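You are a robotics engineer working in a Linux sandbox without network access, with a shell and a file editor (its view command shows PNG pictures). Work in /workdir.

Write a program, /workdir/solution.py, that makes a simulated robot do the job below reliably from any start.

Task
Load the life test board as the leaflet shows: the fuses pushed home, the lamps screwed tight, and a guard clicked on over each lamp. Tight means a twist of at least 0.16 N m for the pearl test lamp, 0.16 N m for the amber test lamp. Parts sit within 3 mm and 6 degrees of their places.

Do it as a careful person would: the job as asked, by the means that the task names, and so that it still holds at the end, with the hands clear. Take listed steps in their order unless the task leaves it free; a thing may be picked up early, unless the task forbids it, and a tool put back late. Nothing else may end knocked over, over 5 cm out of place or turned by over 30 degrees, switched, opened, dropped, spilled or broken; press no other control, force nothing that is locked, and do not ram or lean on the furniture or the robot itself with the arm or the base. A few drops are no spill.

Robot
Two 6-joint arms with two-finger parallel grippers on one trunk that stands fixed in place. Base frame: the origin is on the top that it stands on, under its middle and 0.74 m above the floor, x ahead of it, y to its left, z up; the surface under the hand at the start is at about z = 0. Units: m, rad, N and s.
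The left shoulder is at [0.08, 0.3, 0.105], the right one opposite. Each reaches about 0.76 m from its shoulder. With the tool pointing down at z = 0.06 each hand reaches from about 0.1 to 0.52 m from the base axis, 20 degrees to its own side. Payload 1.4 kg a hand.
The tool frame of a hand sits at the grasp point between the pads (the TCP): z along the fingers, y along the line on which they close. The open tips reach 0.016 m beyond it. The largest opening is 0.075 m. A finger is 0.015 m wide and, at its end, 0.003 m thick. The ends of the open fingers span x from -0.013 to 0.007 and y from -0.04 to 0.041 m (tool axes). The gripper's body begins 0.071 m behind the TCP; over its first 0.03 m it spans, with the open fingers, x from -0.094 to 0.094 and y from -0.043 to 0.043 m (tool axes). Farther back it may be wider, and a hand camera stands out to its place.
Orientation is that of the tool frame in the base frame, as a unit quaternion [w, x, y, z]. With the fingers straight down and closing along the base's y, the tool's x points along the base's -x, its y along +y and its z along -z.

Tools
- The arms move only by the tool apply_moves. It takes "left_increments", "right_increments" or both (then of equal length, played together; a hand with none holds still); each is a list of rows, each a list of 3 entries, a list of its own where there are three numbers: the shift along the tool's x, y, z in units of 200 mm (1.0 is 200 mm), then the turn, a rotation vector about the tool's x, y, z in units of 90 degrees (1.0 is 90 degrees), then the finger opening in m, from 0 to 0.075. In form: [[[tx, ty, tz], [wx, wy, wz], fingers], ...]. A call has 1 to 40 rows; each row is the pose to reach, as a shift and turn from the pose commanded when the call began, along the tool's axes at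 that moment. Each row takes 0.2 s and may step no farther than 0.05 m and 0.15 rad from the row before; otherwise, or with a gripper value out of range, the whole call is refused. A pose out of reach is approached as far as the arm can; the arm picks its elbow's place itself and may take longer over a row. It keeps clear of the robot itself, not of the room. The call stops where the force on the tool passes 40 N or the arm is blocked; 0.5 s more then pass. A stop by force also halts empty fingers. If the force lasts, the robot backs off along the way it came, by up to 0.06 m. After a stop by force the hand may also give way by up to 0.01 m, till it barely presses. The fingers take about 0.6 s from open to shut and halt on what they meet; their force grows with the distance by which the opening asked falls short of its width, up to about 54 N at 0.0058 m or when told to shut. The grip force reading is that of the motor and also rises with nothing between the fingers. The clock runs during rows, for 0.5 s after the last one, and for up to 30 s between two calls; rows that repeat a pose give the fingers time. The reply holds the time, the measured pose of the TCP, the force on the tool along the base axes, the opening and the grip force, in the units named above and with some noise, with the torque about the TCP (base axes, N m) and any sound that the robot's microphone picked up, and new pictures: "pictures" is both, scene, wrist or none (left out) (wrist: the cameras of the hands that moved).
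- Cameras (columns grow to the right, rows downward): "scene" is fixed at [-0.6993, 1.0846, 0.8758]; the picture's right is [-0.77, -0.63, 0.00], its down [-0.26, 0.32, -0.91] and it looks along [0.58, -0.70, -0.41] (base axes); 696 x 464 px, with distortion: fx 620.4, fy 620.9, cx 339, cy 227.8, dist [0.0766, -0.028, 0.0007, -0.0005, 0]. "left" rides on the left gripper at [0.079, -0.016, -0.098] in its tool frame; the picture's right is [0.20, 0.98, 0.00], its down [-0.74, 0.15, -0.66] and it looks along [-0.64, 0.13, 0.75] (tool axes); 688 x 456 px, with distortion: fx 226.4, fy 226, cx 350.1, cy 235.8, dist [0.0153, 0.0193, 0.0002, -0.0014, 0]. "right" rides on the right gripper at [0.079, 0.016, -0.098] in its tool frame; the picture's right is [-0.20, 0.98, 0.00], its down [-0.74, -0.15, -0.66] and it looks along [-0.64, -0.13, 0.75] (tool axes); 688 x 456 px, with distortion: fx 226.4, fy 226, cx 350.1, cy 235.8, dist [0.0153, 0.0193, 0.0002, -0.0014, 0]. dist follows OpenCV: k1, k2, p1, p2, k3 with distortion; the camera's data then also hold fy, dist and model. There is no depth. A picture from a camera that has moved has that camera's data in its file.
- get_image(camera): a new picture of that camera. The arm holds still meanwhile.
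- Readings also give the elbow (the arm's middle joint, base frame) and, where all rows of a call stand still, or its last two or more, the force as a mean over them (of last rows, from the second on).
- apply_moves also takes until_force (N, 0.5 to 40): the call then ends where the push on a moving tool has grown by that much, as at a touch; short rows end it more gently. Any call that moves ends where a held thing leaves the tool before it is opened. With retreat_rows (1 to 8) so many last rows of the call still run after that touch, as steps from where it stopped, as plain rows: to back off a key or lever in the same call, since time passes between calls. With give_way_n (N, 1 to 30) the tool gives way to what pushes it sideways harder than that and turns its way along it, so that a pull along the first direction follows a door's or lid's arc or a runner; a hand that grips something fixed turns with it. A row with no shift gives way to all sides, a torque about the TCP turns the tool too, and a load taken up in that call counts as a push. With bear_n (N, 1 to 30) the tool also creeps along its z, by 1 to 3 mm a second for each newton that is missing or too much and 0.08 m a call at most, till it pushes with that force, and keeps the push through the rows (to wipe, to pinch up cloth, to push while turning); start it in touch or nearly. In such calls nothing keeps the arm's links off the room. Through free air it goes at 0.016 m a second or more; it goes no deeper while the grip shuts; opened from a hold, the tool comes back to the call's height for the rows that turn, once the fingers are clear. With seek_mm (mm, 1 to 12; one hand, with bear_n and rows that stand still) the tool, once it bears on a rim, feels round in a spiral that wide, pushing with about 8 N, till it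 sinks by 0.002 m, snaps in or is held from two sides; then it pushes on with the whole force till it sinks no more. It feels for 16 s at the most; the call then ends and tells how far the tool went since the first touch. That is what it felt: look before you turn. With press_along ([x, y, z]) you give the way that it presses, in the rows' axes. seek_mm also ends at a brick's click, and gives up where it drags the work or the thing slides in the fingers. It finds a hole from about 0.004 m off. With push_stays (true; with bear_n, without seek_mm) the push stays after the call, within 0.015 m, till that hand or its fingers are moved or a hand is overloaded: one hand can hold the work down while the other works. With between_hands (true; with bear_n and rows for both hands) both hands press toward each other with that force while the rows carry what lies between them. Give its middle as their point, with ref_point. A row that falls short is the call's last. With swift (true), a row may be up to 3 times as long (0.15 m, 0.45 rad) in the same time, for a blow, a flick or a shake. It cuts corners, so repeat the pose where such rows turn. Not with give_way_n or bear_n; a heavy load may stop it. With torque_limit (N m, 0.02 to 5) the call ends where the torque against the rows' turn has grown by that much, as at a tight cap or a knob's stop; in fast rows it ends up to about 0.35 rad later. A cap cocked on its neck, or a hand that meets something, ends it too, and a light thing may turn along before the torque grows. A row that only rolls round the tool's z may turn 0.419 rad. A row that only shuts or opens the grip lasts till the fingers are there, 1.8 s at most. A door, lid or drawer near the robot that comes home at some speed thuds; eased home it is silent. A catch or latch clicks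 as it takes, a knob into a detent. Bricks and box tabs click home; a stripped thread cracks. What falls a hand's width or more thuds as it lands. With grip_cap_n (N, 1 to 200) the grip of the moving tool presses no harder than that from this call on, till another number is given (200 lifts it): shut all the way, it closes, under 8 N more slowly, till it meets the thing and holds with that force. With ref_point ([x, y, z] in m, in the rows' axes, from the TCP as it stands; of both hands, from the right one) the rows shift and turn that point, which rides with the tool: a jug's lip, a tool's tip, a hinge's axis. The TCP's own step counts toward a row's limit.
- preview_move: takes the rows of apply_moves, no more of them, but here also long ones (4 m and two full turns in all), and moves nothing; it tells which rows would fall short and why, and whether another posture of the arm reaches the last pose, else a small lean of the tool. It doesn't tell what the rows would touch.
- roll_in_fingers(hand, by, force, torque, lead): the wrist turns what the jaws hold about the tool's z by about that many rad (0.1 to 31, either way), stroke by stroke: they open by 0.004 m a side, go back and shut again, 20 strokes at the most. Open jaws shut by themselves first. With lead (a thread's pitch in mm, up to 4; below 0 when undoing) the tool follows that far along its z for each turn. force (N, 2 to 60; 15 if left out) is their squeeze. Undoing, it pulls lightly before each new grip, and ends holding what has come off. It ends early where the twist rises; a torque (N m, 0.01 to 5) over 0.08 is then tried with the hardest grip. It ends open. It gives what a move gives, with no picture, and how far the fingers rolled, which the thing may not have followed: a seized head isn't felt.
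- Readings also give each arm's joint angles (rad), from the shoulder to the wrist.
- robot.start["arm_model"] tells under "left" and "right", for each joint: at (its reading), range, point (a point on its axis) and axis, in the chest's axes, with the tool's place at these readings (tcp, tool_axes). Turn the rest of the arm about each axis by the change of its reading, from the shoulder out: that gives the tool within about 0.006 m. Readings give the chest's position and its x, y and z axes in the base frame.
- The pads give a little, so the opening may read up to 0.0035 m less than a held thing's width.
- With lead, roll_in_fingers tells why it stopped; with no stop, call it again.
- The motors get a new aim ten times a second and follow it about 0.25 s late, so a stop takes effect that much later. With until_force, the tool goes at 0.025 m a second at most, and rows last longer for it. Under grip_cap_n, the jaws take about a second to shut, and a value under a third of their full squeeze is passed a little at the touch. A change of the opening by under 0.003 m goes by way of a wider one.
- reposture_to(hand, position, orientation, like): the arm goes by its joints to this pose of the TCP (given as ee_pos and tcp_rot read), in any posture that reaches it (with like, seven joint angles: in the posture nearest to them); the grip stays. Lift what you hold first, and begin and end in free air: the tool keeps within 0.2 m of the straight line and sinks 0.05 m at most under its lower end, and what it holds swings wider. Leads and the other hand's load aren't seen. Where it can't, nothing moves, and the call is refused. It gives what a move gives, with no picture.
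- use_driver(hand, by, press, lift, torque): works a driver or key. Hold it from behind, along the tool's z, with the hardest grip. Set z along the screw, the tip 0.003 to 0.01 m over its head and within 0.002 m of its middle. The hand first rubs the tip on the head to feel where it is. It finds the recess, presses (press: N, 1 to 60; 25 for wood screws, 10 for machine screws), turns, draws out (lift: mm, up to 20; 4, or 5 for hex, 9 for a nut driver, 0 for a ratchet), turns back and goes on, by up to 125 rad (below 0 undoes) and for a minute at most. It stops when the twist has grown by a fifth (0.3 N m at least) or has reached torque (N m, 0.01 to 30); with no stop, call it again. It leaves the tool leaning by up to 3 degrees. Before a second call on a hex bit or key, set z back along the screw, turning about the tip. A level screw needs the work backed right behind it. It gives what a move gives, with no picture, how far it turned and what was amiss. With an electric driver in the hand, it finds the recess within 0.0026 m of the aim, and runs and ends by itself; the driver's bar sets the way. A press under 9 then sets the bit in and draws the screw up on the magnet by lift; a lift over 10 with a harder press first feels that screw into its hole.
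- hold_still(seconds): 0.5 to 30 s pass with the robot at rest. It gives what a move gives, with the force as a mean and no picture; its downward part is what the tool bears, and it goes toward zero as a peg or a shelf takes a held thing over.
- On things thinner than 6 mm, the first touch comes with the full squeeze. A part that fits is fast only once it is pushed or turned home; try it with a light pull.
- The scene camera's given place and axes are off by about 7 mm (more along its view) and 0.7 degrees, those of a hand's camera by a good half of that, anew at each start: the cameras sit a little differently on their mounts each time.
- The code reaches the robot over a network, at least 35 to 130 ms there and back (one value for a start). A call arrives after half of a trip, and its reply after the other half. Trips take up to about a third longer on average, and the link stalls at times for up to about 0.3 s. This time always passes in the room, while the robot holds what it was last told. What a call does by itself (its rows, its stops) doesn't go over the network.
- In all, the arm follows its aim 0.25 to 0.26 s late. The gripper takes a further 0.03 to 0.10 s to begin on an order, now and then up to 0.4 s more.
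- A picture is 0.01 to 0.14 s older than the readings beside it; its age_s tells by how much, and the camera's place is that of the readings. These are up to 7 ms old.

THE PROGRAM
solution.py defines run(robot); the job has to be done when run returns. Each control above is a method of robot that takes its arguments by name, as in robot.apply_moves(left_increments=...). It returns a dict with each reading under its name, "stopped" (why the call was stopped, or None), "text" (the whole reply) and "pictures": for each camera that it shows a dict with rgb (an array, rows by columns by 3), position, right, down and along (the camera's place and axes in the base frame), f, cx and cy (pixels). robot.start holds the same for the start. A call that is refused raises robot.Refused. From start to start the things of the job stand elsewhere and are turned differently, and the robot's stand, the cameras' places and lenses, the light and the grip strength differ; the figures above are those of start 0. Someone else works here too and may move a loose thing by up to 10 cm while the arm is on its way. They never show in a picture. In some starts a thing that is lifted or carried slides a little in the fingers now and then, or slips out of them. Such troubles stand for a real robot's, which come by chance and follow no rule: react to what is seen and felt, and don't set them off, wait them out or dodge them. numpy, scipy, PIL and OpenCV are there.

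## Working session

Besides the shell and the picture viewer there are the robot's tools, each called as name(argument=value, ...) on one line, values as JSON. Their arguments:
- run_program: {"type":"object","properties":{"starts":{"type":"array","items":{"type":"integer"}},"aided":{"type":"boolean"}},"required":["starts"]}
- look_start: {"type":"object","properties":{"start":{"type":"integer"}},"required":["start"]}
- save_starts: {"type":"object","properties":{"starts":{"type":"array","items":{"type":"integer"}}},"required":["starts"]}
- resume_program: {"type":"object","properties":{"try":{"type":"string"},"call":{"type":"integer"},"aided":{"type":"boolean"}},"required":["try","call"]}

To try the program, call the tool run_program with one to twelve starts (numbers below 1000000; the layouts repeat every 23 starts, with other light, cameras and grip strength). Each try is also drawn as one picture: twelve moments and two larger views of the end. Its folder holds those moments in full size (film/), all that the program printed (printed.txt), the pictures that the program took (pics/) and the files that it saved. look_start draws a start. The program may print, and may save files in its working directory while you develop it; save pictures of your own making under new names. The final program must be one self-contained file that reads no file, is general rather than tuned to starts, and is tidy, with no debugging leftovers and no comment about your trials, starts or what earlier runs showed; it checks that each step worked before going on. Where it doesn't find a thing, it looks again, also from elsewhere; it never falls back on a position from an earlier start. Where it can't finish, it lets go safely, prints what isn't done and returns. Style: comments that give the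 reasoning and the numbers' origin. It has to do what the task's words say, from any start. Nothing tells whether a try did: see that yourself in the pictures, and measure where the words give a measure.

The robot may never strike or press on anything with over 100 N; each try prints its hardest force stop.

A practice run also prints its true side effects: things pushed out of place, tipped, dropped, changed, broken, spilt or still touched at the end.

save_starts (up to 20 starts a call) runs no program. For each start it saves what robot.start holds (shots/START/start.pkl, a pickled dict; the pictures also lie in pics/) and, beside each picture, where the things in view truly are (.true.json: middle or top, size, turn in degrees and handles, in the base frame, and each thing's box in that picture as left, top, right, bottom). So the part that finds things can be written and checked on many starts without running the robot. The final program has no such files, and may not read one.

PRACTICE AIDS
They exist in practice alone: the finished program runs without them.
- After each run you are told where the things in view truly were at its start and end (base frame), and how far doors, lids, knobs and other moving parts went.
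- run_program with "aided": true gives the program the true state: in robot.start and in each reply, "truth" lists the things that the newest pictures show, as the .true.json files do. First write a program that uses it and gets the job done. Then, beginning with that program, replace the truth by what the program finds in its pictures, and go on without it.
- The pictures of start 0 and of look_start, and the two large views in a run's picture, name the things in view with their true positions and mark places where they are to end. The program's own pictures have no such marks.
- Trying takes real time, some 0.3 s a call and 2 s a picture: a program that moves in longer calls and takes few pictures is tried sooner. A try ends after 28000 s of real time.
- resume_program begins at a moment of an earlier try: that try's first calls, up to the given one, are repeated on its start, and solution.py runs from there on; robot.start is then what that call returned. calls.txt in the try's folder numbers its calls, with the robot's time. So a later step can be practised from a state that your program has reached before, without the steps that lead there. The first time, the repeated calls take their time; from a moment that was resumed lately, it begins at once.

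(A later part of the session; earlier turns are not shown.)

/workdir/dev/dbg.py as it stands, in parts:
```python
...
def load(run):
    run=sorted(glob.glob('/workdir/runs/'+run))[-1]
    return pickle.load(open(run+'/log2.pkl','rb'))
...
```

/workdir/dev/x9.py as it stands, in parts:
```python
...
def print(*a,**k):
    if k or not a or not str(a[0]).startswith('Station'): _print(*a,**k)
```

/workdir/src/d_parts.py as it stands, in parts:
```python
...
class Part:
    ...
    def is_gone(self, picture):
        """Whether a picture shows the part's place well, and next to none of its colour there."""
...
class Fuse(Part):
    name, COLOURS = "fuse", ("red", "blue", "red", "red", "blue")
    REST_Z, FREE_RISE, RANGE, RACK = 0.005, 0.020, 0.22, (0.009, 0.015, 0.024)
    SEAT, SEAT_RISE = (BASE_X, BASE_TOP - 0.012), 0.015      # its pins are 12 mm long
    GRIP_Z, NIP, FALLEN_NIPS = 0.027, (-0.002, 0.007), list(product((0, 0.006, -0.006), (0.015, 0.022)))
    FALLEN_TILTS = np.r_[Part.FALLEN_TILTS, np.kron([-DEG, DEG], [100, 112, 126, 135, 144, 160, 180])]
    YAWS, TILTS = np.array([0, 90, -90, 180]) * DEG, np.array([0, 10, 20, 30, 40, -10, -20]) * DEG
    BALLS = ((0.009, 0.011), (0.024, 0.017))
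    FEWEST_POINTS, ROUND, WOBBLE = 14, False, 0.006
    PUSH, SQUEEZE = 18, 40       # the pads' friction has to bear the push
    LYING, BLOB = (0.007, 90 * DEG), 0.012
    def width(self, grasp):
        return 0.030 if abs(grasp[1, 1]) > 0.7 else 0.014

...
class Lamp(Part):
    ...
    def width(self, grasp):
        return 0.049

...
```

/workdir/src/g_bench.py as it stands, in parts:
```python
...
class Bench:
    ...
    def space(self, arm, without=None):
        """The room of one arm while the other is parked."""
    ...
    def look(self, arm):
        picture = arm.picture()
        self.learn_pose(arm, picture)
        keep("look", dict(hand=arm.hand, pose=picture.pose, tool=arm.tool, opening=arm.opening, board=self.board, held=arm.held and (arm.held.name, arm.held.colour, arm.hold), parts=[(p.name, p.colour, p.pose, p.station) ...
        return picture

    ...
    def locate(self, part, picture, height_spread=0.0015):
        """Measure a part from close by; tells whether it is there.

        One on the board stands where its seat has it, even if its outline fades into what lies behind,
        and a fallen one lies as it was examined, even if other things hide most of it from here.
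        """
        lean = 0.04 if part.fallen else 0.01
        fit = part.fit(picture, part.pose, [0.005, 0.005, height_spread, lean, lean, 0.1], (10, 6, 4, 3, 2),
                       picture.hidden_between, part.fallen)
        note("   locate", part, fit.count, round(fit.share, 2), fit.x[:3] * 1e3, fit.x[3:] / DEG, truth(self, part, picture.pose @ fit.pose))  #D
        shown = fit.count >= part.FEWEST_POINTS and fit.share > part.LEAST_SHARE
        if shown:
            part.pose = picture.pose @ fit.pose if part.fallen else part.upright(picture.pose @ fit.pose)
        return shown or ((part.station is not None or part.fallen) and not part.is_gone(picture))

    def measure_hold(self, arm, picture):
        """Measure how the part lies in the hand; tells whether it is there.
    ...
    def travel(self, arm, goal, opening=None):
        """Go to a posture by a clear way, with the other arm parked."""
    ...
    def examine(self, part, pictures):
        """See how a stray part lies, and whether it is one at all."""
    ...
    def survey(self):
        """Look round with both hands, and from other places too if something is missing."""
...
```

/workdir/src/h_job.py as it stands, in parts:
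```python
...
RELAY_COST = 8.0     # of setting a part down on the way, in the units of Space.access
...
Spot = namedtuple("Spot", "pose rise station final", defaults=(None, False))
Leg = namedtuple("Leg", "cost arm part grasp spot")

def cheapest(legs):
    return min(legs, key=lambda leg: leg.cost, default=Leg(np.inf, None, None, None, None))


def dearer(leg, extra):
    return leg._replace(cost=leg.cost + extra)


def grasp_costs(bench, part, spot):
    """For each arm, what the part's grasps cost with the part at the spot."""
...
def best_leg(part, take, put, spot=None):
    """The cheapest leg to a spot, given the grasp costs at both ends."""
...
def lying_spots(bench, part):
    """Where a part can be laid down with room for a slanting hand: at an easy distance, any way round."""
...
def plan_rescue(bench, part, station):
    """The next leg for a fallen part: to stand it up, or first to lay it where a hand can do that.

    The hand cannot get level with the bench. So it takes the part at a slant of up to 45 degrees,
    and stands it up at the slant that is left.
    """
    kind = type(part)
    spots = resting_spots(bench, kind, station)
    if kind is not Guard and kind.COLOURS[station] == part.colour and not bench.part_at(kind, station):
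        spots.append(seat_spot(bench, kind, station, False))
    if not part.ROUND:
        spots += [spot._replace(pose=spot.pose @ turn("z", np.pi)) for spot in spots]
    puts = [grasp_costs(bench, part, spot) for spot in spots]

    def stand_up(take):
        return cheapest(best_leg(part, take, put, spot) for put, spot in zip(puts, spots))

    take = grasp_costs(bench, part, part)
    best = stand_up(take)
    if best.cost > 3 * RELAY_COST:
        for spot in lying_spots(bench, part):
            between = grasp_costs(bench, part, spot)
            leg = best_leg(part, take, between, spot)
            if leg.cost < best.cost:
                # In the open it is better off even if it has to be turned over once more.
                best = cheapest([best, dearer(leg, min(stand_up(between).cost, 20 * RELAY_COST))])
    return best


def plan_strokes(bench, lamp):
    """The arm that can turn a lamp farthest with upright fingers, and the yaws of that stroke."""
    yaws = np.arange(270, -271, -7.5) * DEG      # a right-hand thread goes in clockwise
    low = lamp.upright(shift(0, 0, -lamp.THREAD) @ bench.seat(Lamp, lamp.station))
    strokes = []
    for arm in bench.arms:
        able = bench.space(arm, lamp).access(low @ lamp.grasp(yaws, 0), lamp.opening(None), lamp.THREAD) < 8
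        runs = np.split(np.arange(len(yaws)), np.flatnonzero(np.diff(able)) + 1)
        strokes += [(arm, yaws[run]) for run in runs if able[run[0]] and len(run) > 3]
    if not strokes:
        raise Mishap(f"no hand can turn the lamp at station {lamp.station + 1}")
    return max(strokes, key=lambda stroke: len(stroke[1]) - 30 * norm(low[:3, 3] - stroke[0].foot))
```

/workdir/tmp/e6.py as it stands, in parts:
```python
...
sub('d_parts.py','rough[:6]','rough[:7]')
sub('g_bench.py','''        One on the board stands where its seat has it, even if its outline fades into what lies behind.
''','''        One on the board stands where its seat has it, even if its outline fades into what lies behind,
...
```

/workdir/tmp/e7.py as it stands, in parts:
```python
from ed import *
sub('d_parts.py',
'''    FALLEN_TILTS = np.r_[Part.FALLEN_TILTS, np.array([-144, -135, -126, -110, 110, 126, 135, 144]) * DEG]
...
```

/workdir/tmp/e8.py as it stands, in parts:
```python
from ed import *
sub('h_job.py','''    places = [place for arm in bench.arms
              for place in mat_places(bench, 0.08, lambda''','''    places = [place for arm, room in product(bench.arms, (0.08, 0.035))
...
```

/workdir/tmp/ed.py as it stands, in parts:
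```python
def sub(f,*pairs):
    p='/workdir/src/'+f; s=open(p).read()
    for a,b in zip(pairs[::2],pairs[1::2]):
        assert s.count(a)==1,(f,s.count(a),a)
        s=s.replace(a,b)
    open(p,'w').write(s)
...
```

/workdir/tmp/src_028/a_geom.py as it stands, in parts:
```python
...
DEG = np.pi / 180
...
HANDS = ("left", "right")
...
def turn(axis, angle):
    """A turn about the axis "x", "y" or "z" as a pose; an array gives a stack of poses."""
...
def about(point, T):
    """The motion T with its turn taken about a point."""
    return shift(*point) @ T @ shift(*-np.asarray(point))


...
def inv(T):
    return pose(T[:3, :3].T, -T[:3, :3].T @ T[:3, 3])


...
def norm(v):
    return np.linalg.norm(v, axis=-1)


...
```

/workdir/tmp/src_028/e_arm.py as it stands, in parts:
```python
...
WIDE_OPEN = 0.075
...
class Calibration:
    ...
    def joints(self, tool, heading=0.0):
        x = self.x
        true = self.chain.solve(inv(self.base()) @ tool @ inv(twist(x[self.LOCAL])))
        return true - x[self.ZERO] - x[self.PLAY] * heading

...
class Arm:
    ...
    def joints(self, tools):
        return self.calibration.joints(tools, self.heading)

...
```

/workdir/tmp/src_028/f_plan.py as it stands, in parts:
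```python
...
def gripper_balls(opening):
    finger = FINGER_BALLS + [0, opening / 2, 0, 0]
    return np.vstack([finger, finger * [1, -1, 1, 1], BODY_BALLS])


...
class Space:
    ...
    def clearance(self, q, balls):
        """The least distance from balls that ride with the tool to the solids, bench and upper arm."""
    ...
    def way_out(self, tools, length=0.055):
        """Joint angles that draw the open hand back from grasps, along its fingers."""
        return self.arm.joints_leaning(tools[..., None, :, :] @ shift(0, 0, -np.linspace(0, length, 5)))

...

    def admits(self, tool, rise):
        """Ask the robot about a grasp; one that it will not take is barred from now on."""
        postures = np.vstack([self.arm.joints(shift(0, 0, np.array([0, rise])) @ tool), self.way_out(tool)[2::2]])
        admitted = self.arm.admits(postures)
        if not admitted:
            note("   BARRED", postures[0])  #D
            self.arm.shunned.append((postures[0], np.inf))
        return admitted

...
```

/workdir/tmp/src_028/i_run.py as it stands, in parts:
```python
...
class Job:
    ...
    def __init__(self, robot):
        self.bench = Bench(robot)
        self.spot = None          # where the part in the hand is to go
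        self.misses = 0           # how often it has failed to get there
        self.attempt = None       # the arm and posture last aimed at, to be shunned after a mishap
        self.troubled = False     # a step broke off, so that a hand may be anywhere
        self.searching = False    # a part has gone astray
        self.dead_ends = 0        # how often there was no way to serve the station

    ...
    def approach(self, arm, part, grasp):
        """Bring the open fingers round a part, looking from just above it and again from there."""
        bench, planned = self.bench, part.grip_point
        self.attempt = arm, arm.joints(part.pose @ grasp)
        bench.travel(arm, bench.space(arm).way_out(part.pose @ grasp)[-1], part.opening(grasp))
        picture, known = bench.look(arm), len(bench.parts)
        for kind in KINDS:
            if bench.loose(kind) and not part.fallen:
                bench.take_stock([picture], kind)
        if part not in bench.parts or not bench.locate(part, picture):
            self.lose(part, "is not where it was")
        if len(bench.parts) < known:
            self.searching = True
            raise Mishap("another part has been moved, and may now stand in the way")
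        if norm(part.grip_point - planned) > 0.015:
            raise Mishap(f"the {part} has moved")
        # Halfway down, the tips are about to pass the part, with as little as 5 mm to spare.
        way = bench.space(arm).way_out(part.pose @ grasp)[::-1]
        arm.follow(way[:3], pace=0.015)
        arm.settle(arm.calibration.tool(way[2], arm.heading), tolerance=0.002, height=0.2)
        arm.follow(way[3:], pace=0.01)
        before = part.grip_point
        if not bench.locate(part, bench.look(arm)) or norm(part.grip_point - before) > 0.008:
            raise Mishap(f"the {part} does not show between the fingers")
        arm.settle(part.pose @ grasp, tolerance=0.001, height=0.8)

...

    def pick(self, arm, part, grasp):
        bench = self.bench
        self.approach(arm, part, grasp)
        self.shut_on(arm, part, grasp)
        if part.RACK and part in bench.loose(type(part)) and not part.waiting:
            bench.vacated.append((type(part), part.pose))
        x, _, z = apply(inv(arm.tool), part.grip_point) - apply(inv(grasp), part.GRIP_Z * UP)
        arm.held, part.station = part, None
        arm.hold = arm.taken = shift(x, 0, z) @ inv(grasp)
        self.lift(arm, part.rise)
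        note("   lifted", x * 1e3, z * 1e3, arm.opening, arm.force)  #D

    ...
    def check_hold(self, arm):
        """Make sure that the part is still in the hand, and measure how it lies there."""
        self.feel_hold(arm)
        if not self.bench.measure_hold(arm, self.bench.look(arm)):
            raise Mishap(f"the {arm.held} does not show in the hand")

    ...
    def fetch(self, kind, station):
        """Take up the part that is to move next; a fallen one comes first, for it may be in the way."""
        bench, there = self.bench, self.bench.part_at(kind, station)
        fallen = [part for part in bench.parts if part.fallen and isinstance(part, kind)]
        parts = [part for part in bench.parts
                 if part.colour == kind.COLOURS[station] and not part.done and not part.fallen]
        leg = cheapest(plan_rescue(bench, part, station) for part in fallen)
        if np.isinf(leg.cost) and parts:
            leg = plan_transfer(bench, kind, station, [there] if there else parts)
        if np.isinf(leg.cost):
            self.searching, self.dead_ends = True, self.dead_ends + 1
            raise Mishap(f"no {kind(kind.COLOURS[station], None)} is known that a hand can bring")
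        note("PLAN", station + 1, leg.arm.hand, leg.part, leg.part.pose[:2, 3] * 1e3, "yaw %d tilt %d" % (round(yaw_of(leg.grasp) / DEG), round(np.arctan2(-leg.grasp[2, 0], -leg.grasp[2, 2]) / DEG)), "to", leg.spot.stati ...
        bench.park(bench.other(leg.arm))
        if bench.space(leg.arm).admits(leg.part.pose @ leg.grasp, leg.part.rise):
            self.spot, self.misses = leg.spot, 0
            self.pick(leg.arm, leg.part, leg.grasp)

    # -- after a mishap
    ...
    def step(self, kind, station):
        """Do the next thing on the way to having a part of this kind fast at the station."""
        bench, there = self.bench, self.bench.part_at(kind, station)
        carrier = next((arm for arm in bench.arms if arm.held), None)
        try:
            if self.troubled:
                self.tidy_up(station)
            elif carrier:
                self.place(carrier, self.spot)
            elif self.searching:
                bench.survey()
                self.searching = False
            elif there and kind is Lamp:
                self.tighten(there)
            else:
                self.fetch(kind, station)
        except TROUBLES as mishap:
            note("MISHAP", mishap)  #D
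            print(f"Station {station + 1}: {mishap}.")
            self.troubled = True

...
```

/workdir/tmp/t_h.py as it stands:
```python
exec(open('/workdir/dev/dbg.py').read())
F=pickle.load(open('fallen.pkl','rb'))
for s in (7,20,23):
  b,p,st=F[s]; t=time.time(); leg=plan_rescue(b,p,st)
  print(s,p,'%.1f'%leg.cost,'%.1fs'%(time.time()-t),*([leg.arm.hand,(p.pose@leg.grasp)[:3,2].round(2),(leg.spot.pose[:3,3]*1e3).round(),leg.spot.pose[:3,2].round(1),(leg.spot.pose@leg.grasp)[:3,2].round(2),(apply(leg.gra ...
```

```bash
cd /workdir && for s in 114 106 109 113 92; do echo "== $s"; grep -h "MISHAP\|DROP\|BARRED\|PLAN\|EXAMINED\|DIVERT\|strays" runs/029_start$s/trace.txt | grep -v "slipped out" | sed 's/(array(\[[^]]*\]), //; s/the commanded pose.*//' | cut -c1-140 | head -17; done
```

```text
== 114
[26 44s] PLAN 1 left red fuse [178.   20.1] yaw 0 tilt 0 to 0 [274.8 297.1]  cost 12.3
[48 96s] DROP red fuse [273.8 297.4  84.1]
[80 162s]    EXAMINED red fuse 0.9 'TRUE [0.207, 0.301, 0.007] err [-0.5 -0.3  0.8] tilt 90/92.0 yaw 5/5.6')
[80 162s] PLAN 1 left red fuse [197.7 162.8] yaw -90 tilt 0 to 0 [274.8 297.1]  cost 9.3
[104 213s] PLAN 5 left blue fuse [184.6  65.2] yaw -90 tilt 0 to 4 [255.7 -22.3]  cost 8.9
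[124 250s] DROP blue fuse [253.7 -19.4  83.3]
[156 319s]    EXAMINED blue fuse 0.86 'TRUE [0.21, 0.064, 0.015] err [0.1 0.1 1.2] tilt 118/121.5 yaw -4/-4.6')
[156 319s] PLAN 5 right blue fuse [191.1  57.3] yaw 180 tilt -112 to None [ 319.1 -390.9] lying cost 44.7
[181 393s] PLAN 5 right blue fuse [ 318.4 -390.8] yaw 0 tilt 52 to 3 [260.5  57.6]  cost 12.1
[197 428s] MISHAP the fingers did not close on the blue fuse
[200 432s] PLAN 5 right blue fuse [ 317.  -391.3] yaw 0 tilt 44 to 4 [255.7 -22.3]  cost 12.4
[210 457s] MISHAP the right hand does not get to its place
[211 459s] PLAN 5 right blue fuse [ 317.  -391.3] yaw 180 tilt -44 to None [184.5  68.2]  cost 12.7
[218 483s] MISHAP the blue fuse does not show between the fingers
[219 485s] PLAN 5 right blue fuse [ 317.  -391.3] yaw 0 tilt 44 to 4 [255.7 -22.3]  cost 13.5
[229 513s] MISHAP the right hand does not get to its place
[230 515s] PLAN 5 right blue fuse [ 317.  -391.3] yaw 180 tilt -44 to None [184.5  68.2]  cost 14.2
== 106
[26 44s] PLAN 2 left blue fuse [158.4 124. ] yaw -90 tilt 0 to 1 [254.4 193. ]  cost 8.5
[46 85s] DROP blue fuse [253.2 195.4  82.9]
[71 123s]    strays blue [0.6]
[78 155s]    EXAMINED blue fuse 0.72 'TRUE [0.202, 0.129, 0.018] err [-0.2  0.7  1.2] tilt 180/178.2 yaw 5/4.4')
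[78 155s] PLAN 2 left blue fuse [197.5 137.4] yaw 90 tilt -135 to None [-27. 580.] lying cost 45.8
[79 155s]    BARRED [-0.4 -0.5  2.5  0.7  0.7  0.8]
[79 155s] PLAN 2 left blue fuse [197.5 137.4] yaw 0 tilt -135 to None [ 27. 580.] lying cost 58.3
[85 194s] MISHAP the blue fuse does not show between the fingers
[86 196s] PLAN 2 right blue fuse [197.1 136.2] yaw 0 tilt -135 to None [ 310.9 -489.1] lying cost 56.4
[96 232s] MISHAP the blue fuse does not show between the fingers
[97 234s] PLAN 2 right blue fuse [195.5 137.7] yaw 0 tilt -135 to None [ 310.9 -489.1] lying cost 61.0
[105 257s] MISHAP the blue fuse does not show between the fingers
[106 259s] PLAN 2 right blue fuse [198.3 137.6] yaw 0 tilt -135 to None [ 310.9 -489.1] lying cost 56.8
[112 278s] MISHAP the blue fuse does not show between the fingers
[113 280s] PLAN 2 right blue fuse [198.3 137.2] yaw 0 tilt -135 to None [ 310.9 -489.1] lying cost 60.1
[119 298s] MISHAP the blue fuse does not show between the fingers
[120 300s] PLAN 2 left blue fuse [198.4 137.7] yaw 0 tilt -135 to None [ 27. 580.] lying cost 58.9
== 109
[26 44s] PLAN 5 right blue fuse [ 197.7 -105.1] yaw 90 tilt 0 to 4 [ 273.  -155.7]  cost 8.1
[45 81s] DROP blue fuse [ 272.3 -156.4   84.8]
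[77 144s]    EXAMINED blue fuse 0.85 'TRUE [0.225, -0.124, 0.015] err [ 0.2 -0.5  0.7] tilt 90/89.3 yaw -37/-111.6')
[77 144s] PLAN 5 left blue fuse [ 233.2 -139.9] yaw 90 tilt -52 to None [147. 580.] lying cost 44.1
[97 194s] MISHAP the left hand does not get to its place
[98 196s] PLAN 5 right blue fuse [ 233.8 -138.6] yaw -90 tilt 70 to None [ 289.1 -510.9] lying cost 42.8
[131 264s] PLAN 5 right blue fuse [ 288.1 -508.5] yaw -90 tilt 44 to None [ 198.  -105.4]  cost 6.9
[148 285s] MISHAP the right hand does not get to its place
[149 287s] PLAN 5 right blue fuse [ 287.9 -508.4] yaw -90 tilt 44 to None [ 198.  -105.4]  cost 8.4
[166 308s] MISHAP the right hand does not get to its place
[167 310s] PLAN 5 right blue fuse [ 293.3 -501. ] yaw -90 tilt 44 to None [ 198.  -105.4]  cost 9.6
[184 331s] MISHAP the right hand does not get to its place
[185 333s] PLAN 5 right blue fuse [ 300.1 -492.5] yaw -90 tilt 52 to None [ 198.  -105.4]  cost 9.8
[201 356s] MISHAP the blue fuse does not show in the hand
== 113
[26 45s] PLAN 4 left red fuse [164.2 100.6] yaw -90 tilt 0 to 3 [264.6  71.4]  cost 12.7
[47 89s] DROP red fuse [261.8  73.1  82.9]
[79 157s]    EXAMINED red fuse 0.81 'TRUE [0.213, 0.093, 0.007] err [ 0.7 -0.1  1. ] tilt 90/88.1 yaw -1/178.5')
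[79 157s] PLAN 4 left red fuse [232.4  94. ] yaw 180 tilt -44 to 2 [265.  151.4]  cost 15.3
[86 174s] MISHAP the red fuse does not show between the fingers
[87 176s] PLAN 4 right red fuse [230.7  93.8] yaw 180 tilt -44 to 3 [264.6  71.4]  cost 12.6
[96 197s] MISHAP the red fuse does not show between the fingers
[97 200s] PLAN 4 left red fuse [231.9 100.7] yaw 180 tilt -44 to 2 [265.  151.4]  cost 13.1
[107 220s] MISHAP the red fuse does not show between the fingers
[109 223s] PLAN 4 right red fuse [230.9 101.4] yaw 180 tilt -52 to None [164.  100.4]  cost 15.6
[114 238s] MISHAP the red fuse is not where it was
[145 312s]    EXAMINED red fuse 0.78 'TRUE [0.218, 0.093, 0.015] err [0.4 0.7 0.6] tilt 90/89.5 yaw -60/-110.9')
[145 312s] PLAN 4 left red fuse [234.8 104.3] yaw 90 tilt -58 to None [120. -17.] lying cost 17.5
[155 343s] MISHAP the left hand does not get to its place
[156 345s] PLAN 4 left red fuse [234.7 103.9] yaw -90 tilt 70 to None [147. 580.] lying cost 18.1
[168 377s] MISHAP the red fuse is not between the fingers
== 92
[26 43s] PLAN 4 right red fuse [ 191.1 -250. ] yaw -90 tilt 0 to 3 [ 258.3 -284. ]  cost 14.2
[27 43s]    BARRED [ 0.1 -0.5  2.3  1.3 -0.   1.6]
[27 43s] PLAN 4 right red fuse [ 191.1 -250. ] yaw -90 tilt -10 to 3 [ 258.3 -284. ]  cost 14.4
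[28 43s]    BARRED [-0.1 -0.5  2.3  1.3 -0.2  1.3]
[28 43s] PLAN 4 right red fuse [ 186.2 -154.5] yaw 90 tilt 0 to 3 [ 258.3 -284. ]  cost 14.6
[48 84s] DROP red fuse [ 258.1 -283.2   82.8]
[74 128s]    strays red [0.84]
[80 154s]    EXAMINED red fuse 0.82 'TRUE [0.262, -0.24, 0.037] err [-0.6 -0.9  1.1] tilt 90/90.4 yaw 174/-41.3')
[80 154s] PLAN 4 right red fuse [ 254.1 -262.7] yaw -90 tilt 52 to None [ 185.4 -155.2]  cost 21.9
[90 173s] MISHAP the right hand does not get to its place
[91 175s] PLAN 4 right red fuse [ 254.4 -262.6] yaw -90 tilt 52 to None [ 185.4 -155.2]  cost 23.1
[109 198s] MISHAP the right hand does not get to its place
[110 200s] PLAN 4 left red fuse [ 254.4 -262.6] yaw 90 tilt -52 to None [330. 163.] lying cost 18.7
[124 240s] MISHAP the red fuse is not between the fingers
[149 281s]    strays red [0.85]
[155 308s]    EXAMINED red fuse 0.78 'TRUE [0.244, -0.253, 0.037] err [-0.7 -0.7  0.7] tilt 90/90.0 yaw -36/-123.5')
[155 308s] PLAN 4 right red fuse [ 227.6 -272.2] yaw -90 tilt 58 to None [  27. -590.] lying cost 18.6
```

```bash
cd /workdir && f(){ awk -v a=$2 -v b=$3 '{n=substr($1,2)+0} n>=a&&n<=b' runs/029_start$1/trace.txt | grep -v preview | cut -c1-190; echo; }; f 109 132 148; f 106 80 85;  f 113 80 86; f 114 182 197; sed -n '/    def follow/,/    def press/p' src/e_arm.py; python3 dev/show.py 1.6 4 029_start106:85,96 029_start113:86,96 029_start109:138,201 029_start114:190,218
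```

```text
[134 267s]    board right (0, 0.0) [0. 0. 0.] [0. 0. 0.]
[134 267s]    locate blue fuse 29 0.76 [-0.3  0.1  0.7] [ 0.4  0.5 -0.1] TRUE [0.25, -0.525, 0.015] err [ 0.5 -0.5  2.3] tilt 90/89.8 yaw 133/-130.3
[135 268s]       settle [-0.1  1.9 -1.9] [0.8 0.7 0.5] [  1.7 -23.3  15.4 -18.2 -17.5   9.9]
[137 270s]    board right (0, 0.0) [0. 0. 0.] [0. 0. 0.]
[137 270s]    locate blue fuse 6 0.23 [ 0.  -0.   0.1] [-0.5 -0.4 -2.1] TRUE [0.257, -0.518, 0.015] err [-6.2 -7.7  2.5] tilt 90/89.8 yaw 135/-126.1
[137 270s]       settle [-5.1 -1.5  5.7] [ 0.1  0.5 -1. ] [ 16.3  -1.7  14.2 -20.5 -14.7   3.6]
[138 272s]       settle [-5.  -1.2  4.9] [ 0.2  0.6 -1.1] [ 23.6  31.5   6.9 -25.7 -14.1   0.4]
[139 273s]       settle [-4.7 -1.4  4.9] [ 0.3  0.7 -1.1] [ 25.4  32.5   5.7 -31.8 -18.7  -2.9]
[140 274s]       settle [-4.6 -1.3  4.8] [ 0.3  0.7 -1.1] [ 30.   33.5   3.4 -33.5 -11.   -2.4]
[141 276s]       settle [-4.4 -1.4  4.7] [ 0.3  0.9 -1.1] [ 31.7  36.3   3.  -36.9  -8.8  -4. ]
[142 277s]       settle [-4.2 -1.6  4.8] [ 0.3  0.9 -1.1] [ 34.5  39.9   3.1 -38.9  -6.6  -3.9]
[143 279s]       settle [-3.6 -1.8  4.4] [ 0.4  1.3 -1.1] [ 37.1  40.6   5.9 -44.3 -10.   -4.8]
[144 280s]       settle [-3.9 -1.6  4. ] [ 0.2  1.7 -0.9] [ 36.7  46.3   4.3 -42.6 -11.8 -28.8]
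[145 281s]       settle [-4.  -1.4  3.5] [ 0.1  1.9 -0.6] [ 40.6  46.8   4.1 -44.7 -11.6 -16.4]
[146 283s]       settle [-4.3 -0.9  2.5] [-0.   2.7  0.1] [ 38.3  49.6  -2.2 -44.7 -19.3 -13.2]
[147 284s]       settle [-4.1 -1.   2.5] [-0.   2.7  0.1] [ 39.5  59.8  -0.6 -42.6 -31.1  -8.5]
[148 285s] MISHAP the right hand does not get to its place

[82 190s]    board left (275, 0.66) [ 0.2 -0.3  0.2] [-0.3  0.1 -0. ]
[82 190s]    locate blue fuse 31 0.67 [-0.5 -1.2  0.5] [0.2 0.2 1.1] TRUE [0.202, 0.129, 0.018] err [-0.8 -0.4  1.8] tilt 180/178.1 yaw 5/5.5
[83 192s]       settle [-0.9  0.9 -2.5] [-0.2  0.3 -0.2] [ 6.5 14.   9.9 -6.8  2.5 10.2]
[85 194s]    board left (88, 0.26) [0. 0. 0.] [0. 0. 0.]
[85 194s]    locate blue fuse 14 0.37 [-1.4 -1.   0.2] [ 0.1 -0.1  1.5] TRUE [0.202, 0.129, 0.018] err [-2.2 -1.3  2. ] tilt 180/178.2 yaw 5/7.0
[85 194s] MISHAP the blue fuse does not show between the fingers

[82 168s]    board left (233, 0.57) [ 0.2 -0.   0.9] [-0.3  0.1  0. ]
[82 168s]    locate red fuse 22 0.65 [-1.7 -0.7  1.3] [2.2 0.4 1. ] TRUE [0.213, 0.093, 0.007] err [-1.  -0.6  2.2] tilt 90/87.7 yaw -1/179.5
[83 170s]       settle [ 0.3  2.6 -2.6] [0.6 0.1 0. ] [  4.5   9.1  10.3 -12.4   9.4   9.8]
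[84 172s]       settle [ 0.2  0.7 -1.3] [-0.1  0.  -0.3] [  3.3 -13.9   4.2  -8.9  11.    0.6]
[86 174s]    board left (89, 0.23) [0. 0. 0.] [0. 0. 0.]
[86 174s]    locate red fuse 1 0.05 [3.1 1.2 2.3] [-1.   0.8  0.8] TRUE [0.216, 0.089, 0.015] err [-0.9  4.7 -3.6] tilt 90/86.9 yaw 9/-179.7
[86 174s] MISHAP the red fuse does not show between the fingers

[184 411s]    board right (0, 0.0) [0. 0. 0.] [0. 0. 0.]
[184 411s]    locate blue fuse 30 0.91 [-1.6 -0.3 -0.1] [-0.7  1.  -0.7] TRUE [0.344, -0.383, 0.007] err [-9.  -4.9  1.8] tilt 90/88.4 yaw 228/-132.6
[185 413s]       settle [-0.4  0.1 -0.3] [ 0.1 -0.1 -0.1] [  7.5  14.3  13.9 -10.9  -7.6  11.7]
[187 415s]    board right (0, 0.0) [0. 0. 0.] [0. 0. 0.]
[187 415s]    locate blue fuse 20 0.53 [ 9.2 -0.6  1. ] [0.6 0.2 2.5] TRUE [0.35, -0.385, 0.014] err [-6.1 -2.7 -4.1] tilt 90/88.7 yaw 232/-130.1
[187 415s]       settle [ 2.8 -3.3  2.3] [-0.7 -1.1 -0.6] [ 9.8 21.7 15.9  4.5 -2.3  6.3]
[188 417s]       settle [ 2.6 -2.9  2.5] [-0.5 -1.2 -0.4] [  6.9  22.2  11.   22.4   1.8 -14.8]
[189 418s]       settle [ 2.5 -2.6  2.6] [-0.5 -1.2 -0.4] [  3.2  29.7   5.9  27.2  -0.6 -19. ]
[190 420s]       settle [ 2.8 -2.   1.6] [-0.1 -1.3 -0.3] [  3.2  20.5   5.6  31.6   4.2 -16.4]
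[191 421s]       settle [ 2.6 -1.9  1.5] [-0.1 -1.4 -0.1] [ 2.5 15.9  4.8 31.9 17.  -9.8]
[192 422s]       settle [ 2.4 -1.6  1.5] [-0.1 -1.4 -0.1] [  1.3  19.    1.3  38.2  18.8 -12.2]
[193 424s]       settle [ 2.4 -1.7  1. ] [ 0.2 -1.3 -0.1] [ 1.9 16.   2.6 37.  24.  -6.5]
[194 425s]       settle [ 2.5 -1.2  1. ] [ 0.2 -1.2 -0.1] [ -0.9   9.8   1.9  41.4  25.  -13.3]
[197 428s]    gripped 0.0128 [ 0.7 -0.2  0.3] [ 3. -4. -1.]
[197 428s] MISHAP the fingers did not close on the blue fuse

    def follow(self, path, pace=0.04, pause=0, free=True, **options):
        """Run through joint angles, leading each joint by its lag, with pause rows at each.

        free: the move ends touching nothing, so that it shows how far the joints lag.
        """
        aims, q, lead = [self.aim], self.q, np.clip(self.aim - self.q, -self.lag(self.q), self.lag(self.q))
        run = np.zeros(6)      # how far each joint has turned since it last reversed
        for goal in path:
            run = np.where((goal - q) * run < 0, 0, run) + goal - q
            lead = np.clip(lead + 10 * (goal - q), -self.lag(goal), self.lag(goal))
            aims += self.divide(aims[-1], goal + lead, pace) + [goal + lead] * pause
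            q = goal
        reply = self.send(aims[1:] + aims[-1:] * 2, **options)
        if free and "out of reach" not in reply["text"]:
            self.learn_aim(run)
        return reply

    def line_to(self, goal, step=0.01):
        """Joint angles along a straight line of the tool."""
        start = self.tool
        d = difference(goal, start)
        count = int(max(norm(d[:3]) / step, norm(d[3:]) / 0.12)) + 1
        path = self.joints(np.array([moved(start, d * (i + 1) / count) for i in range(count)]))
        if self.chain.margin(path).min() < -0.03:
            raise Mishap("a pose is out of reach")
        return path

    def move(self, goal, pace=0.01, **options):
        return self.follow(self.line_to(goal, pace), pace=1.5 * pace, **options)

    def settle(self, goal, point=(0, 0, 0), tolerance=0.0006, height=0.4):
        """Nudge the joints till a point of the tool is where it would be at the goal.

        A joint that has to reverse ends less surely than one that goes on, and one that stays
        put adds no error at all. So the set of joints with the least expected error is moved.
        The tolerance grows with each nudge, for any of them may overshoot.
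        """
        weight = np.array([1, 1, height, 0.025, 0.025, 0.02])    # a degree counts as 0.4 mm
        sets = [np.array([i >> j & 1 for j in range(6)], bool) for i in range(1, 64)]
        stuck = np.zeros(6)      # further lead for the joints that have not followed
        for nudges in range(11):
            error = weight * difference(goal @ shift(*point), self.tool @ shift(*point))
            note("      settle", -error[:3] / weight[:3] * 1e3, -error[3:] / weight[3:] / DEG, (self.aim - self.q) * 1e3)  #D
            if norm(error) < min(tolerance * 1.17 ** nudges, 0.003):
                return
            blocked = (nudges >= 3 and norm(error) > 0.008) or (nudges and "leant on" in self.readings["text"])
            if blocked or nudges == 10:
                self.relax()
                raise Mishap(f"the {self.hand} hand does not get to its place")
            J = weight[:, None] * self.chain.rates(self.q, point)
            lead, best = self.aim - self.q, None
            for used in sets:
                step = np.zeros(6)
                step[used] = np.linalg.lstsq(J[:, used], error, rcond=None)[0]
                step = used * (np.clip(self.q + step, self.chain.low + SLACK, self.chain.high - SLACK) - self.q)
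                doubt = used * (np.where(step * self.heading > 0, 0.0015, 0.003) + 0.15 * np.abs(step))
                cost = ((error - J @ step) ** 2).sum() + ((J * doubt) ** 2).sum()
                if best is None or cost < best[0]:
                    best = cost, used, step
            _, used, step = best
            # The joints that are to stay are eased off a little.
            q, stuck = self.q, stuck * (stuck * step > 0)
            ahead = NUDGE_SHARE * np.sign(step) * self.lag(q) + stuck
            aims = self.divide(self.aim, q + np.where(used, step + ahead, 0.6 * lead), 0.02)
            if "out of reach" not in self.send(aims + aims[-1:] * 3)["text"]:
                self.learn_aim(self.q - q, NUDGE_SHARE)
            stuck = (stuck + 0.003 * np.sign(step)) * ((self.q - q) * step < 0.4 * step ** 2)

    def press(self, force, point):
```

View /workdir/tmp/m.png

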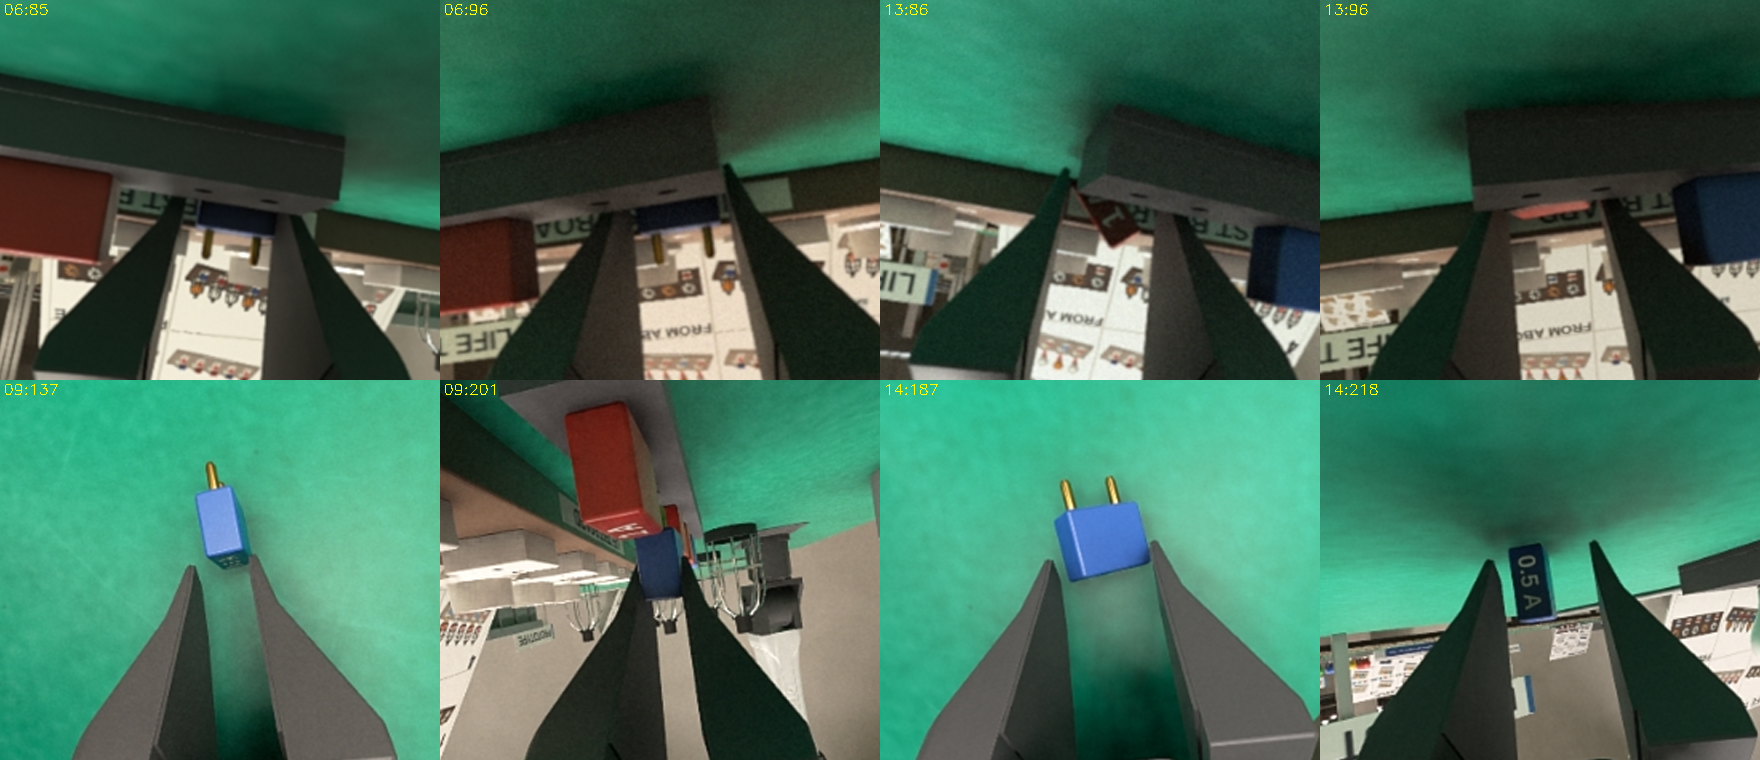

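```bash
cd /workdir && grep -n "stopped" -B5 runs/029_start106/trace.txt | grep -v preview | cut -c1-200 | head -24; cd tmp; cat > e9.py <<'E'
from ed import *
sub('f_plan.py','''    def admits(self, tool, rise):''','''    def roomy_opening(self, tool, width, least):
        """The widest opening for a grasp that keeps the fingers as clear of other things as of the part."""
        openings = np.minimum(least + 0.002 * np.arange(11), WIDE_OPEN)
        gaps = np.array([self.clearance(self.way_out(tool), gripper_balls(opening)).min() for opening in openings])
        return openings[np.logical_and.accumulate(gaps > np.minimum(gaps[0], (openings - width) / 2) - 0.0012)][-1]

    def admits(self, tool, rise):''')
sub('g_bench.py','''        One on the board stands where its seat has it, even if its outline fades into what lies behind,
        and a fallen one lies as it was examined, even if other things hide most of it from here.
''','''        One on the board stands where its seat has it, even if its outline fades into what lies behind,
        and a fallen one lies as it was examined, even if other things hide it from here.
''',
'((part.station is not None or part.fallen) and not part.is_gone(picture))','part.fallen or (part.station is not None and not part.is_gone(picture))')
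sub('i_run.py','''        self.attempt = None       # the arm and posture last aimed at, to be shunned after a mishap
''','''        self.attempt = None       # the arm and posture last aimed at, to be shunned after a mishap
        self.touched = None       # the part that the fingers last went for
''',
'''        bench, planned = self.bench, part.grip_point
        self.attempt = arm, arm.joints(part.pose @ grasp)
        bench.travel(arm, bench.space(arm).way_out(part.pose @ grasp)[-1], part.opening(grasp))
''','''        bench, planned, opening = self.bench, part.grip_point, part.opening(grasp)
        self.attempt, self.touched = (arm, arm.joints(part.pose @ grasp)), part
        if part.fallen:
            opening = bench.space(arm, part).roomy_opening(part.pose @ grasp, part.width(grasp), opening)
        bench.travel(arm, bench.space(arm).way_out(part.pose @ grasp)[-1], opening)
''',
'''with as little as 5 mm to spare.''','''with 5 mm to spare, or less by a fallen one.''',
'''arm.heading), tolerance=0.002, height=0.2)''','''arm.heading), tolerance=0.001 if part.fallen else 0.002, height=0.2)''',
'''        if not self.bench.measure_hold(arm, self.bench.look(arm)):
''','''        # Of a part that was picked off the bench, the fingers may hide most.
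        if not self.bench.measure_hold(arm, self.bench.look(arm)) and not arm.held.fallen:
''',
'''        arm.held, part.station = part, None
''','''        arm.held, part.station, self.touched = part, None, None
''',
'''            elif self.searching:
                bench.survey()
''','''            elif self.touched in bench.parts and self.touched.fallen:
                pushed, self.touched = self.touched, None
                bench.examine(pushed, [])
                self.searching |= pushed not in bench.parts
            elif self.searching:
                bench.survey()
''')
E
python3 e9.py
```

```text
138-[151 407s]       settle [-0.4  1.4  3.7] [1.9 2.8 0.5] [-11.8  43.2  21.1 -51.9   0.6  51.4]
139-[152 409s]       settle [-1.7  1.2  3.3] [ 2.1  3.4 -0.5] [-17.2  26.   23.6 -65.7   0.4  32.2]
140-[153 410s]       settle [-2.5  1.   3.2] [ 2.3  3.8 -1.2] [-17.2  26.7  21.2 -68.7   0.6  33.8]
141-[154 412s]       settle [-3.8  0.8  3.1] [ 2.3  4.  -1.9] [-17.6  28.5  18.9 -73.   -3.8  35. ]
142-[155 413s]       settle [-3.4  0.4  4. ] [ 1.8  5.5 -2.3] [-13.5  13.   27.8 -78.   -9.1  14.7]
143:[156 414s]    <apply_moves> {'stopped': 'stopped in row 3 (left hand): the force on the tool passed its limit at 44 N (the readings are from after the stop); the commanded pose is now the measured
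144-[157 415s]    <reposture_to> {'stops so far': '1, the hardest at 44 N'}
145:[157 415s] MISHAP the left arm was stopped in row 3 (left hand): the force on the tool passed its limit at 44 N (the readings are from after the stop); the commanded pose is now the measured one
--
151-[161 432s]    locate blue fuse 28 0.82 [ 0.7 -8.2  0.3] [-0.3 -0.6  0.9] TRUE [0.2, 0.119, 0.018] err [-0.1  1.   2.8] tilt 180/178.8 yaw 13/10.5
152-[162 434s]    <apply_moves> {'stops so far': '1, the hardest at 44 N'}
153-[162 434s]       settle [-2.1 -0.2 -0.8] [0.  0.3 0.2] [ -6.7  14.4  10.8 -15.4  -8.1  -9.6]
154-[163 435s]    <apply_moves> {'stops so far': '1, the hardest at 44 N'}
155-[163 435s]       settle [ 0.1 -0.4  1.5] [-0.1 -0.7  0.4] [ -3.9  -4.1   6.9  -8.9  -8.5 -10.6]
156:[164 437s]    <apply_moves> {'stopped': 'stopped in row 4 (left hand): the force on the tool passed its limit at 40 N (the readings are from after the stop); the commanded pose is now the measured
157-[165 438s]    <reposture_to> {'stops so far': '2, the hardest at 44 N'}
158:[165 438s] MISHAP the left arm was stopped in row 4 (left hand): the force on the tool passed its limit at 40 N (the readings are from after the stop); the commanded pose is now the measured one
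--
165-[169 469s]    <apply_moves> {'stops so far': '2, the hardest at 44 N'}
166-[170 469s]    board left (219, 0.98) [-0.6  1.  -1.2] [0.  0.1 0. ]
167-[170 469s]    locate blue fuse 29 0.85 [-0.9 -0.6 -0. ] [-0.4 -0.7  3.8] TRUE [0.199, 0.119, 0.018] err [-0.1  0.5  2.8] tilt 180/178.7 yaw 16/14.3
168-[171 472s]    <apply_moves> {'stops so far': '2, the hardest at 44 N'}
169-[171 472s]       settle [ 0.9 -0.2  2. ] [-0.5 -0.3  0.1] [ -8.   -7.7  17.  -10.8 -17.6 -11.3]
170:[172 473s]    <apply_moves> {'stopped': 'stopped in row 6 (left hand): the force on the tool passed its limit at 40 N (the readings are from after the stop); the commanded pose is now the measured
```

```bash
cd /workdir/tmp && cat > t_f.py <<'E'
exec(open('/workdir/dev/dbg.py').read())
for r in sorted(glob.glob('/workdir/runs/02[67]_*'))[::2]+['/workdir/runs/029_start106','/workdir/runs/029_start109']:
    r=r.split('/')[-1]; L,N=load(r); ns={int(l[1:].split()[0]) for l in open('/workdir/runs/'+r+'/trace.txt') if ' settle ' in l}
    F=[max(norm(np.array(L[n][2].get(h+'_ft_force',[0,0,0.]))) for h in HANDS) for n in sorted(ns)]
    print(r,np.sort(F)[-4:].round(0),end=' ')
E
python3 t_f.py; grep -n "force" ../src/e_arm.py | head -20
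```

```text
026_start100 [3. 3. 3. 3.] 026_start102 [3. 3. 3. 3.] 026_start92 [3. 3. 3. 4.] 026_start94 [3. 3. 3. 3.] 026_start96 [3. 4. 4. 4.] 026_start98 [3. 3. 3. 4.] 027_start104 [3. 3. 3. 3.] 027_start106 [4. 4. 4. 4.] 027_start109 [4. 4. 4. 5.] 027_start111 [3. 3. 4. 4.] 027_start113 [3. 4. 4. 5.] 027_start115 [3. 3. 3. 4.] 029_start106 [31. 35. 36. 38.] 029_start109 [13. 14. 14. 14.] 215:    def force(self):
216:        return np.array(self.readings[self.hand + "_ft_force"], float)
430:    def press(self, force, point):
431:        """Press straight down through a point of the tool with about that force (N), then ease off."""
432:        give = self.chain.rates(self.q, point)[:3].T @ (-force * UP) / STIFFNESS
```

```bash
cd /workdir/tmp && sed -n 212,218p ../src/e_arm.py; cat > e10.py <<'E'
from ed import *
sub('d_parts.py','(0.009, 0.015, 0.024)','(0.0125, 0.015, 0.025)')
sub('e_arm.py','''            if blocked or nudges == 10:''','''            if blocked or nudges == 10 or norm(self.force) > 18:     # N; the joints' friction shows as up to 15''')
sub('h_job.py','"cost arm part grasp spot")','"cost arm part grasp spot skew", defaults=(np.eye(4),))',
'''    and stands it up at the slant that is left.
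''','''    and stands it up at the slant that is left. Where no hand gets square to a fuse, it is taken
    askew, and the pads turn it as they shut.
''')
between('h_job.py','''    take = grasp_costs(bench, part, part)
    best = stand_up''','def plan_strokes','''    for angle in (0,) if part.ROUND else (0, 25, -25):
        skew = inv(part.pose) @ about(part.grip_point, turn("z", angle * DEG)) @ part.pose
        take = grasp_costs(bench, part, Spot(part.pose @ skew, part.rise))
        best = stand_up(take)
        if best.cost > 3 * RELAY_COST and np.isfinite(list(take.values())).any():
            for spot in lying_spots(bench, part):
                between = grasp_costs(bench, part, spot)
                leg = best_leg(part, take, between, spot)
                if leg.cost < best.cost:
                    # In the open it is better off even if it has to be turned over once more.
                    best = cheapest([best, dearer(leg, min(stand_up(between).cost, 20 * RELAY_COST))])
        if np.isfinite(best.cost):
            break
    return best._replace(skew=skew)


''')
sub('i_run.py','''    def pick(self, arm, part, grasp):
        bench = self.bench
        self.approach(arm, part, grasp)
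''','''    def pick(self, arm, part, grasp, skew):
        bench = self.bench
        self.approach(arm, part, skew @ grasp)
''','admits(leg.part.pose @ leg.grasp,','admits(leg.part.pose @ leg.skew @ leg.grasp,','leg.part, leg.grasp)\n','leg.part, leg.grasp, leg.skew)\n',
'"cost %.1f" % leg.cost)','"cost %.1f" % leg.cost, "skew" * int(np.trace(leg.skew) < 3.99))')
E
python3 e10.py; sed -i 's/for s in (7,20,23):/for s in (0,7,31,33,34,37,38):/' t_h.py; OMP_NUM_THREADS=1 python3 t_h.py; cd ..; dev/mk.sh x9.py
```

```text
        return self.readings[self.hand + "_grip_width"]

    @property
    def force(self):
        return np.array(self.readings[self.hand + "_ft_force"], float)

    @property
0 blue fuse inf 0.8s
7 red fuse 50.4 10.9s right [ 0.15 -0.01 -0.99] [ 117. -600.    7.] [-1.  0.  0.] [ 0.17  0.   -0.98] [ 2. -0. 33.]
31 red fuse 37.4 13.3s right [-0.16 -0.05 -0.99] [ 147. -150.    7.] [-1.  0.  0.] [ 0.17 -0.   -0.98] [ 1.  0. 27.]
33 red fuse inf 0.7s
34 red fuse 84.8 13.0s left [ 0.68  0.11 -0.73] [259. 521.   7.] [-0.7  0.7  0. ] [-0.5   0.5  -0.71] [ 0.  0. 19.]
37 red fuse 50.4 12.0s right [ 0.04 -0.01 -1.  ] [ 139. -491.    7.] [-0.7 -0.7  0. ] [-0. -0. -1.] [ 1.  0. 33.]
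38 red fuse 61.0 13.5s right [-0.36 -0.09 -0.93] [ 117. -600.   15.] [-1.  0.  0.] [-0.37  0.   -0.93] [ 0.  3. 19.]
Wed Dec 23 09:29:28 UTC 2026
```

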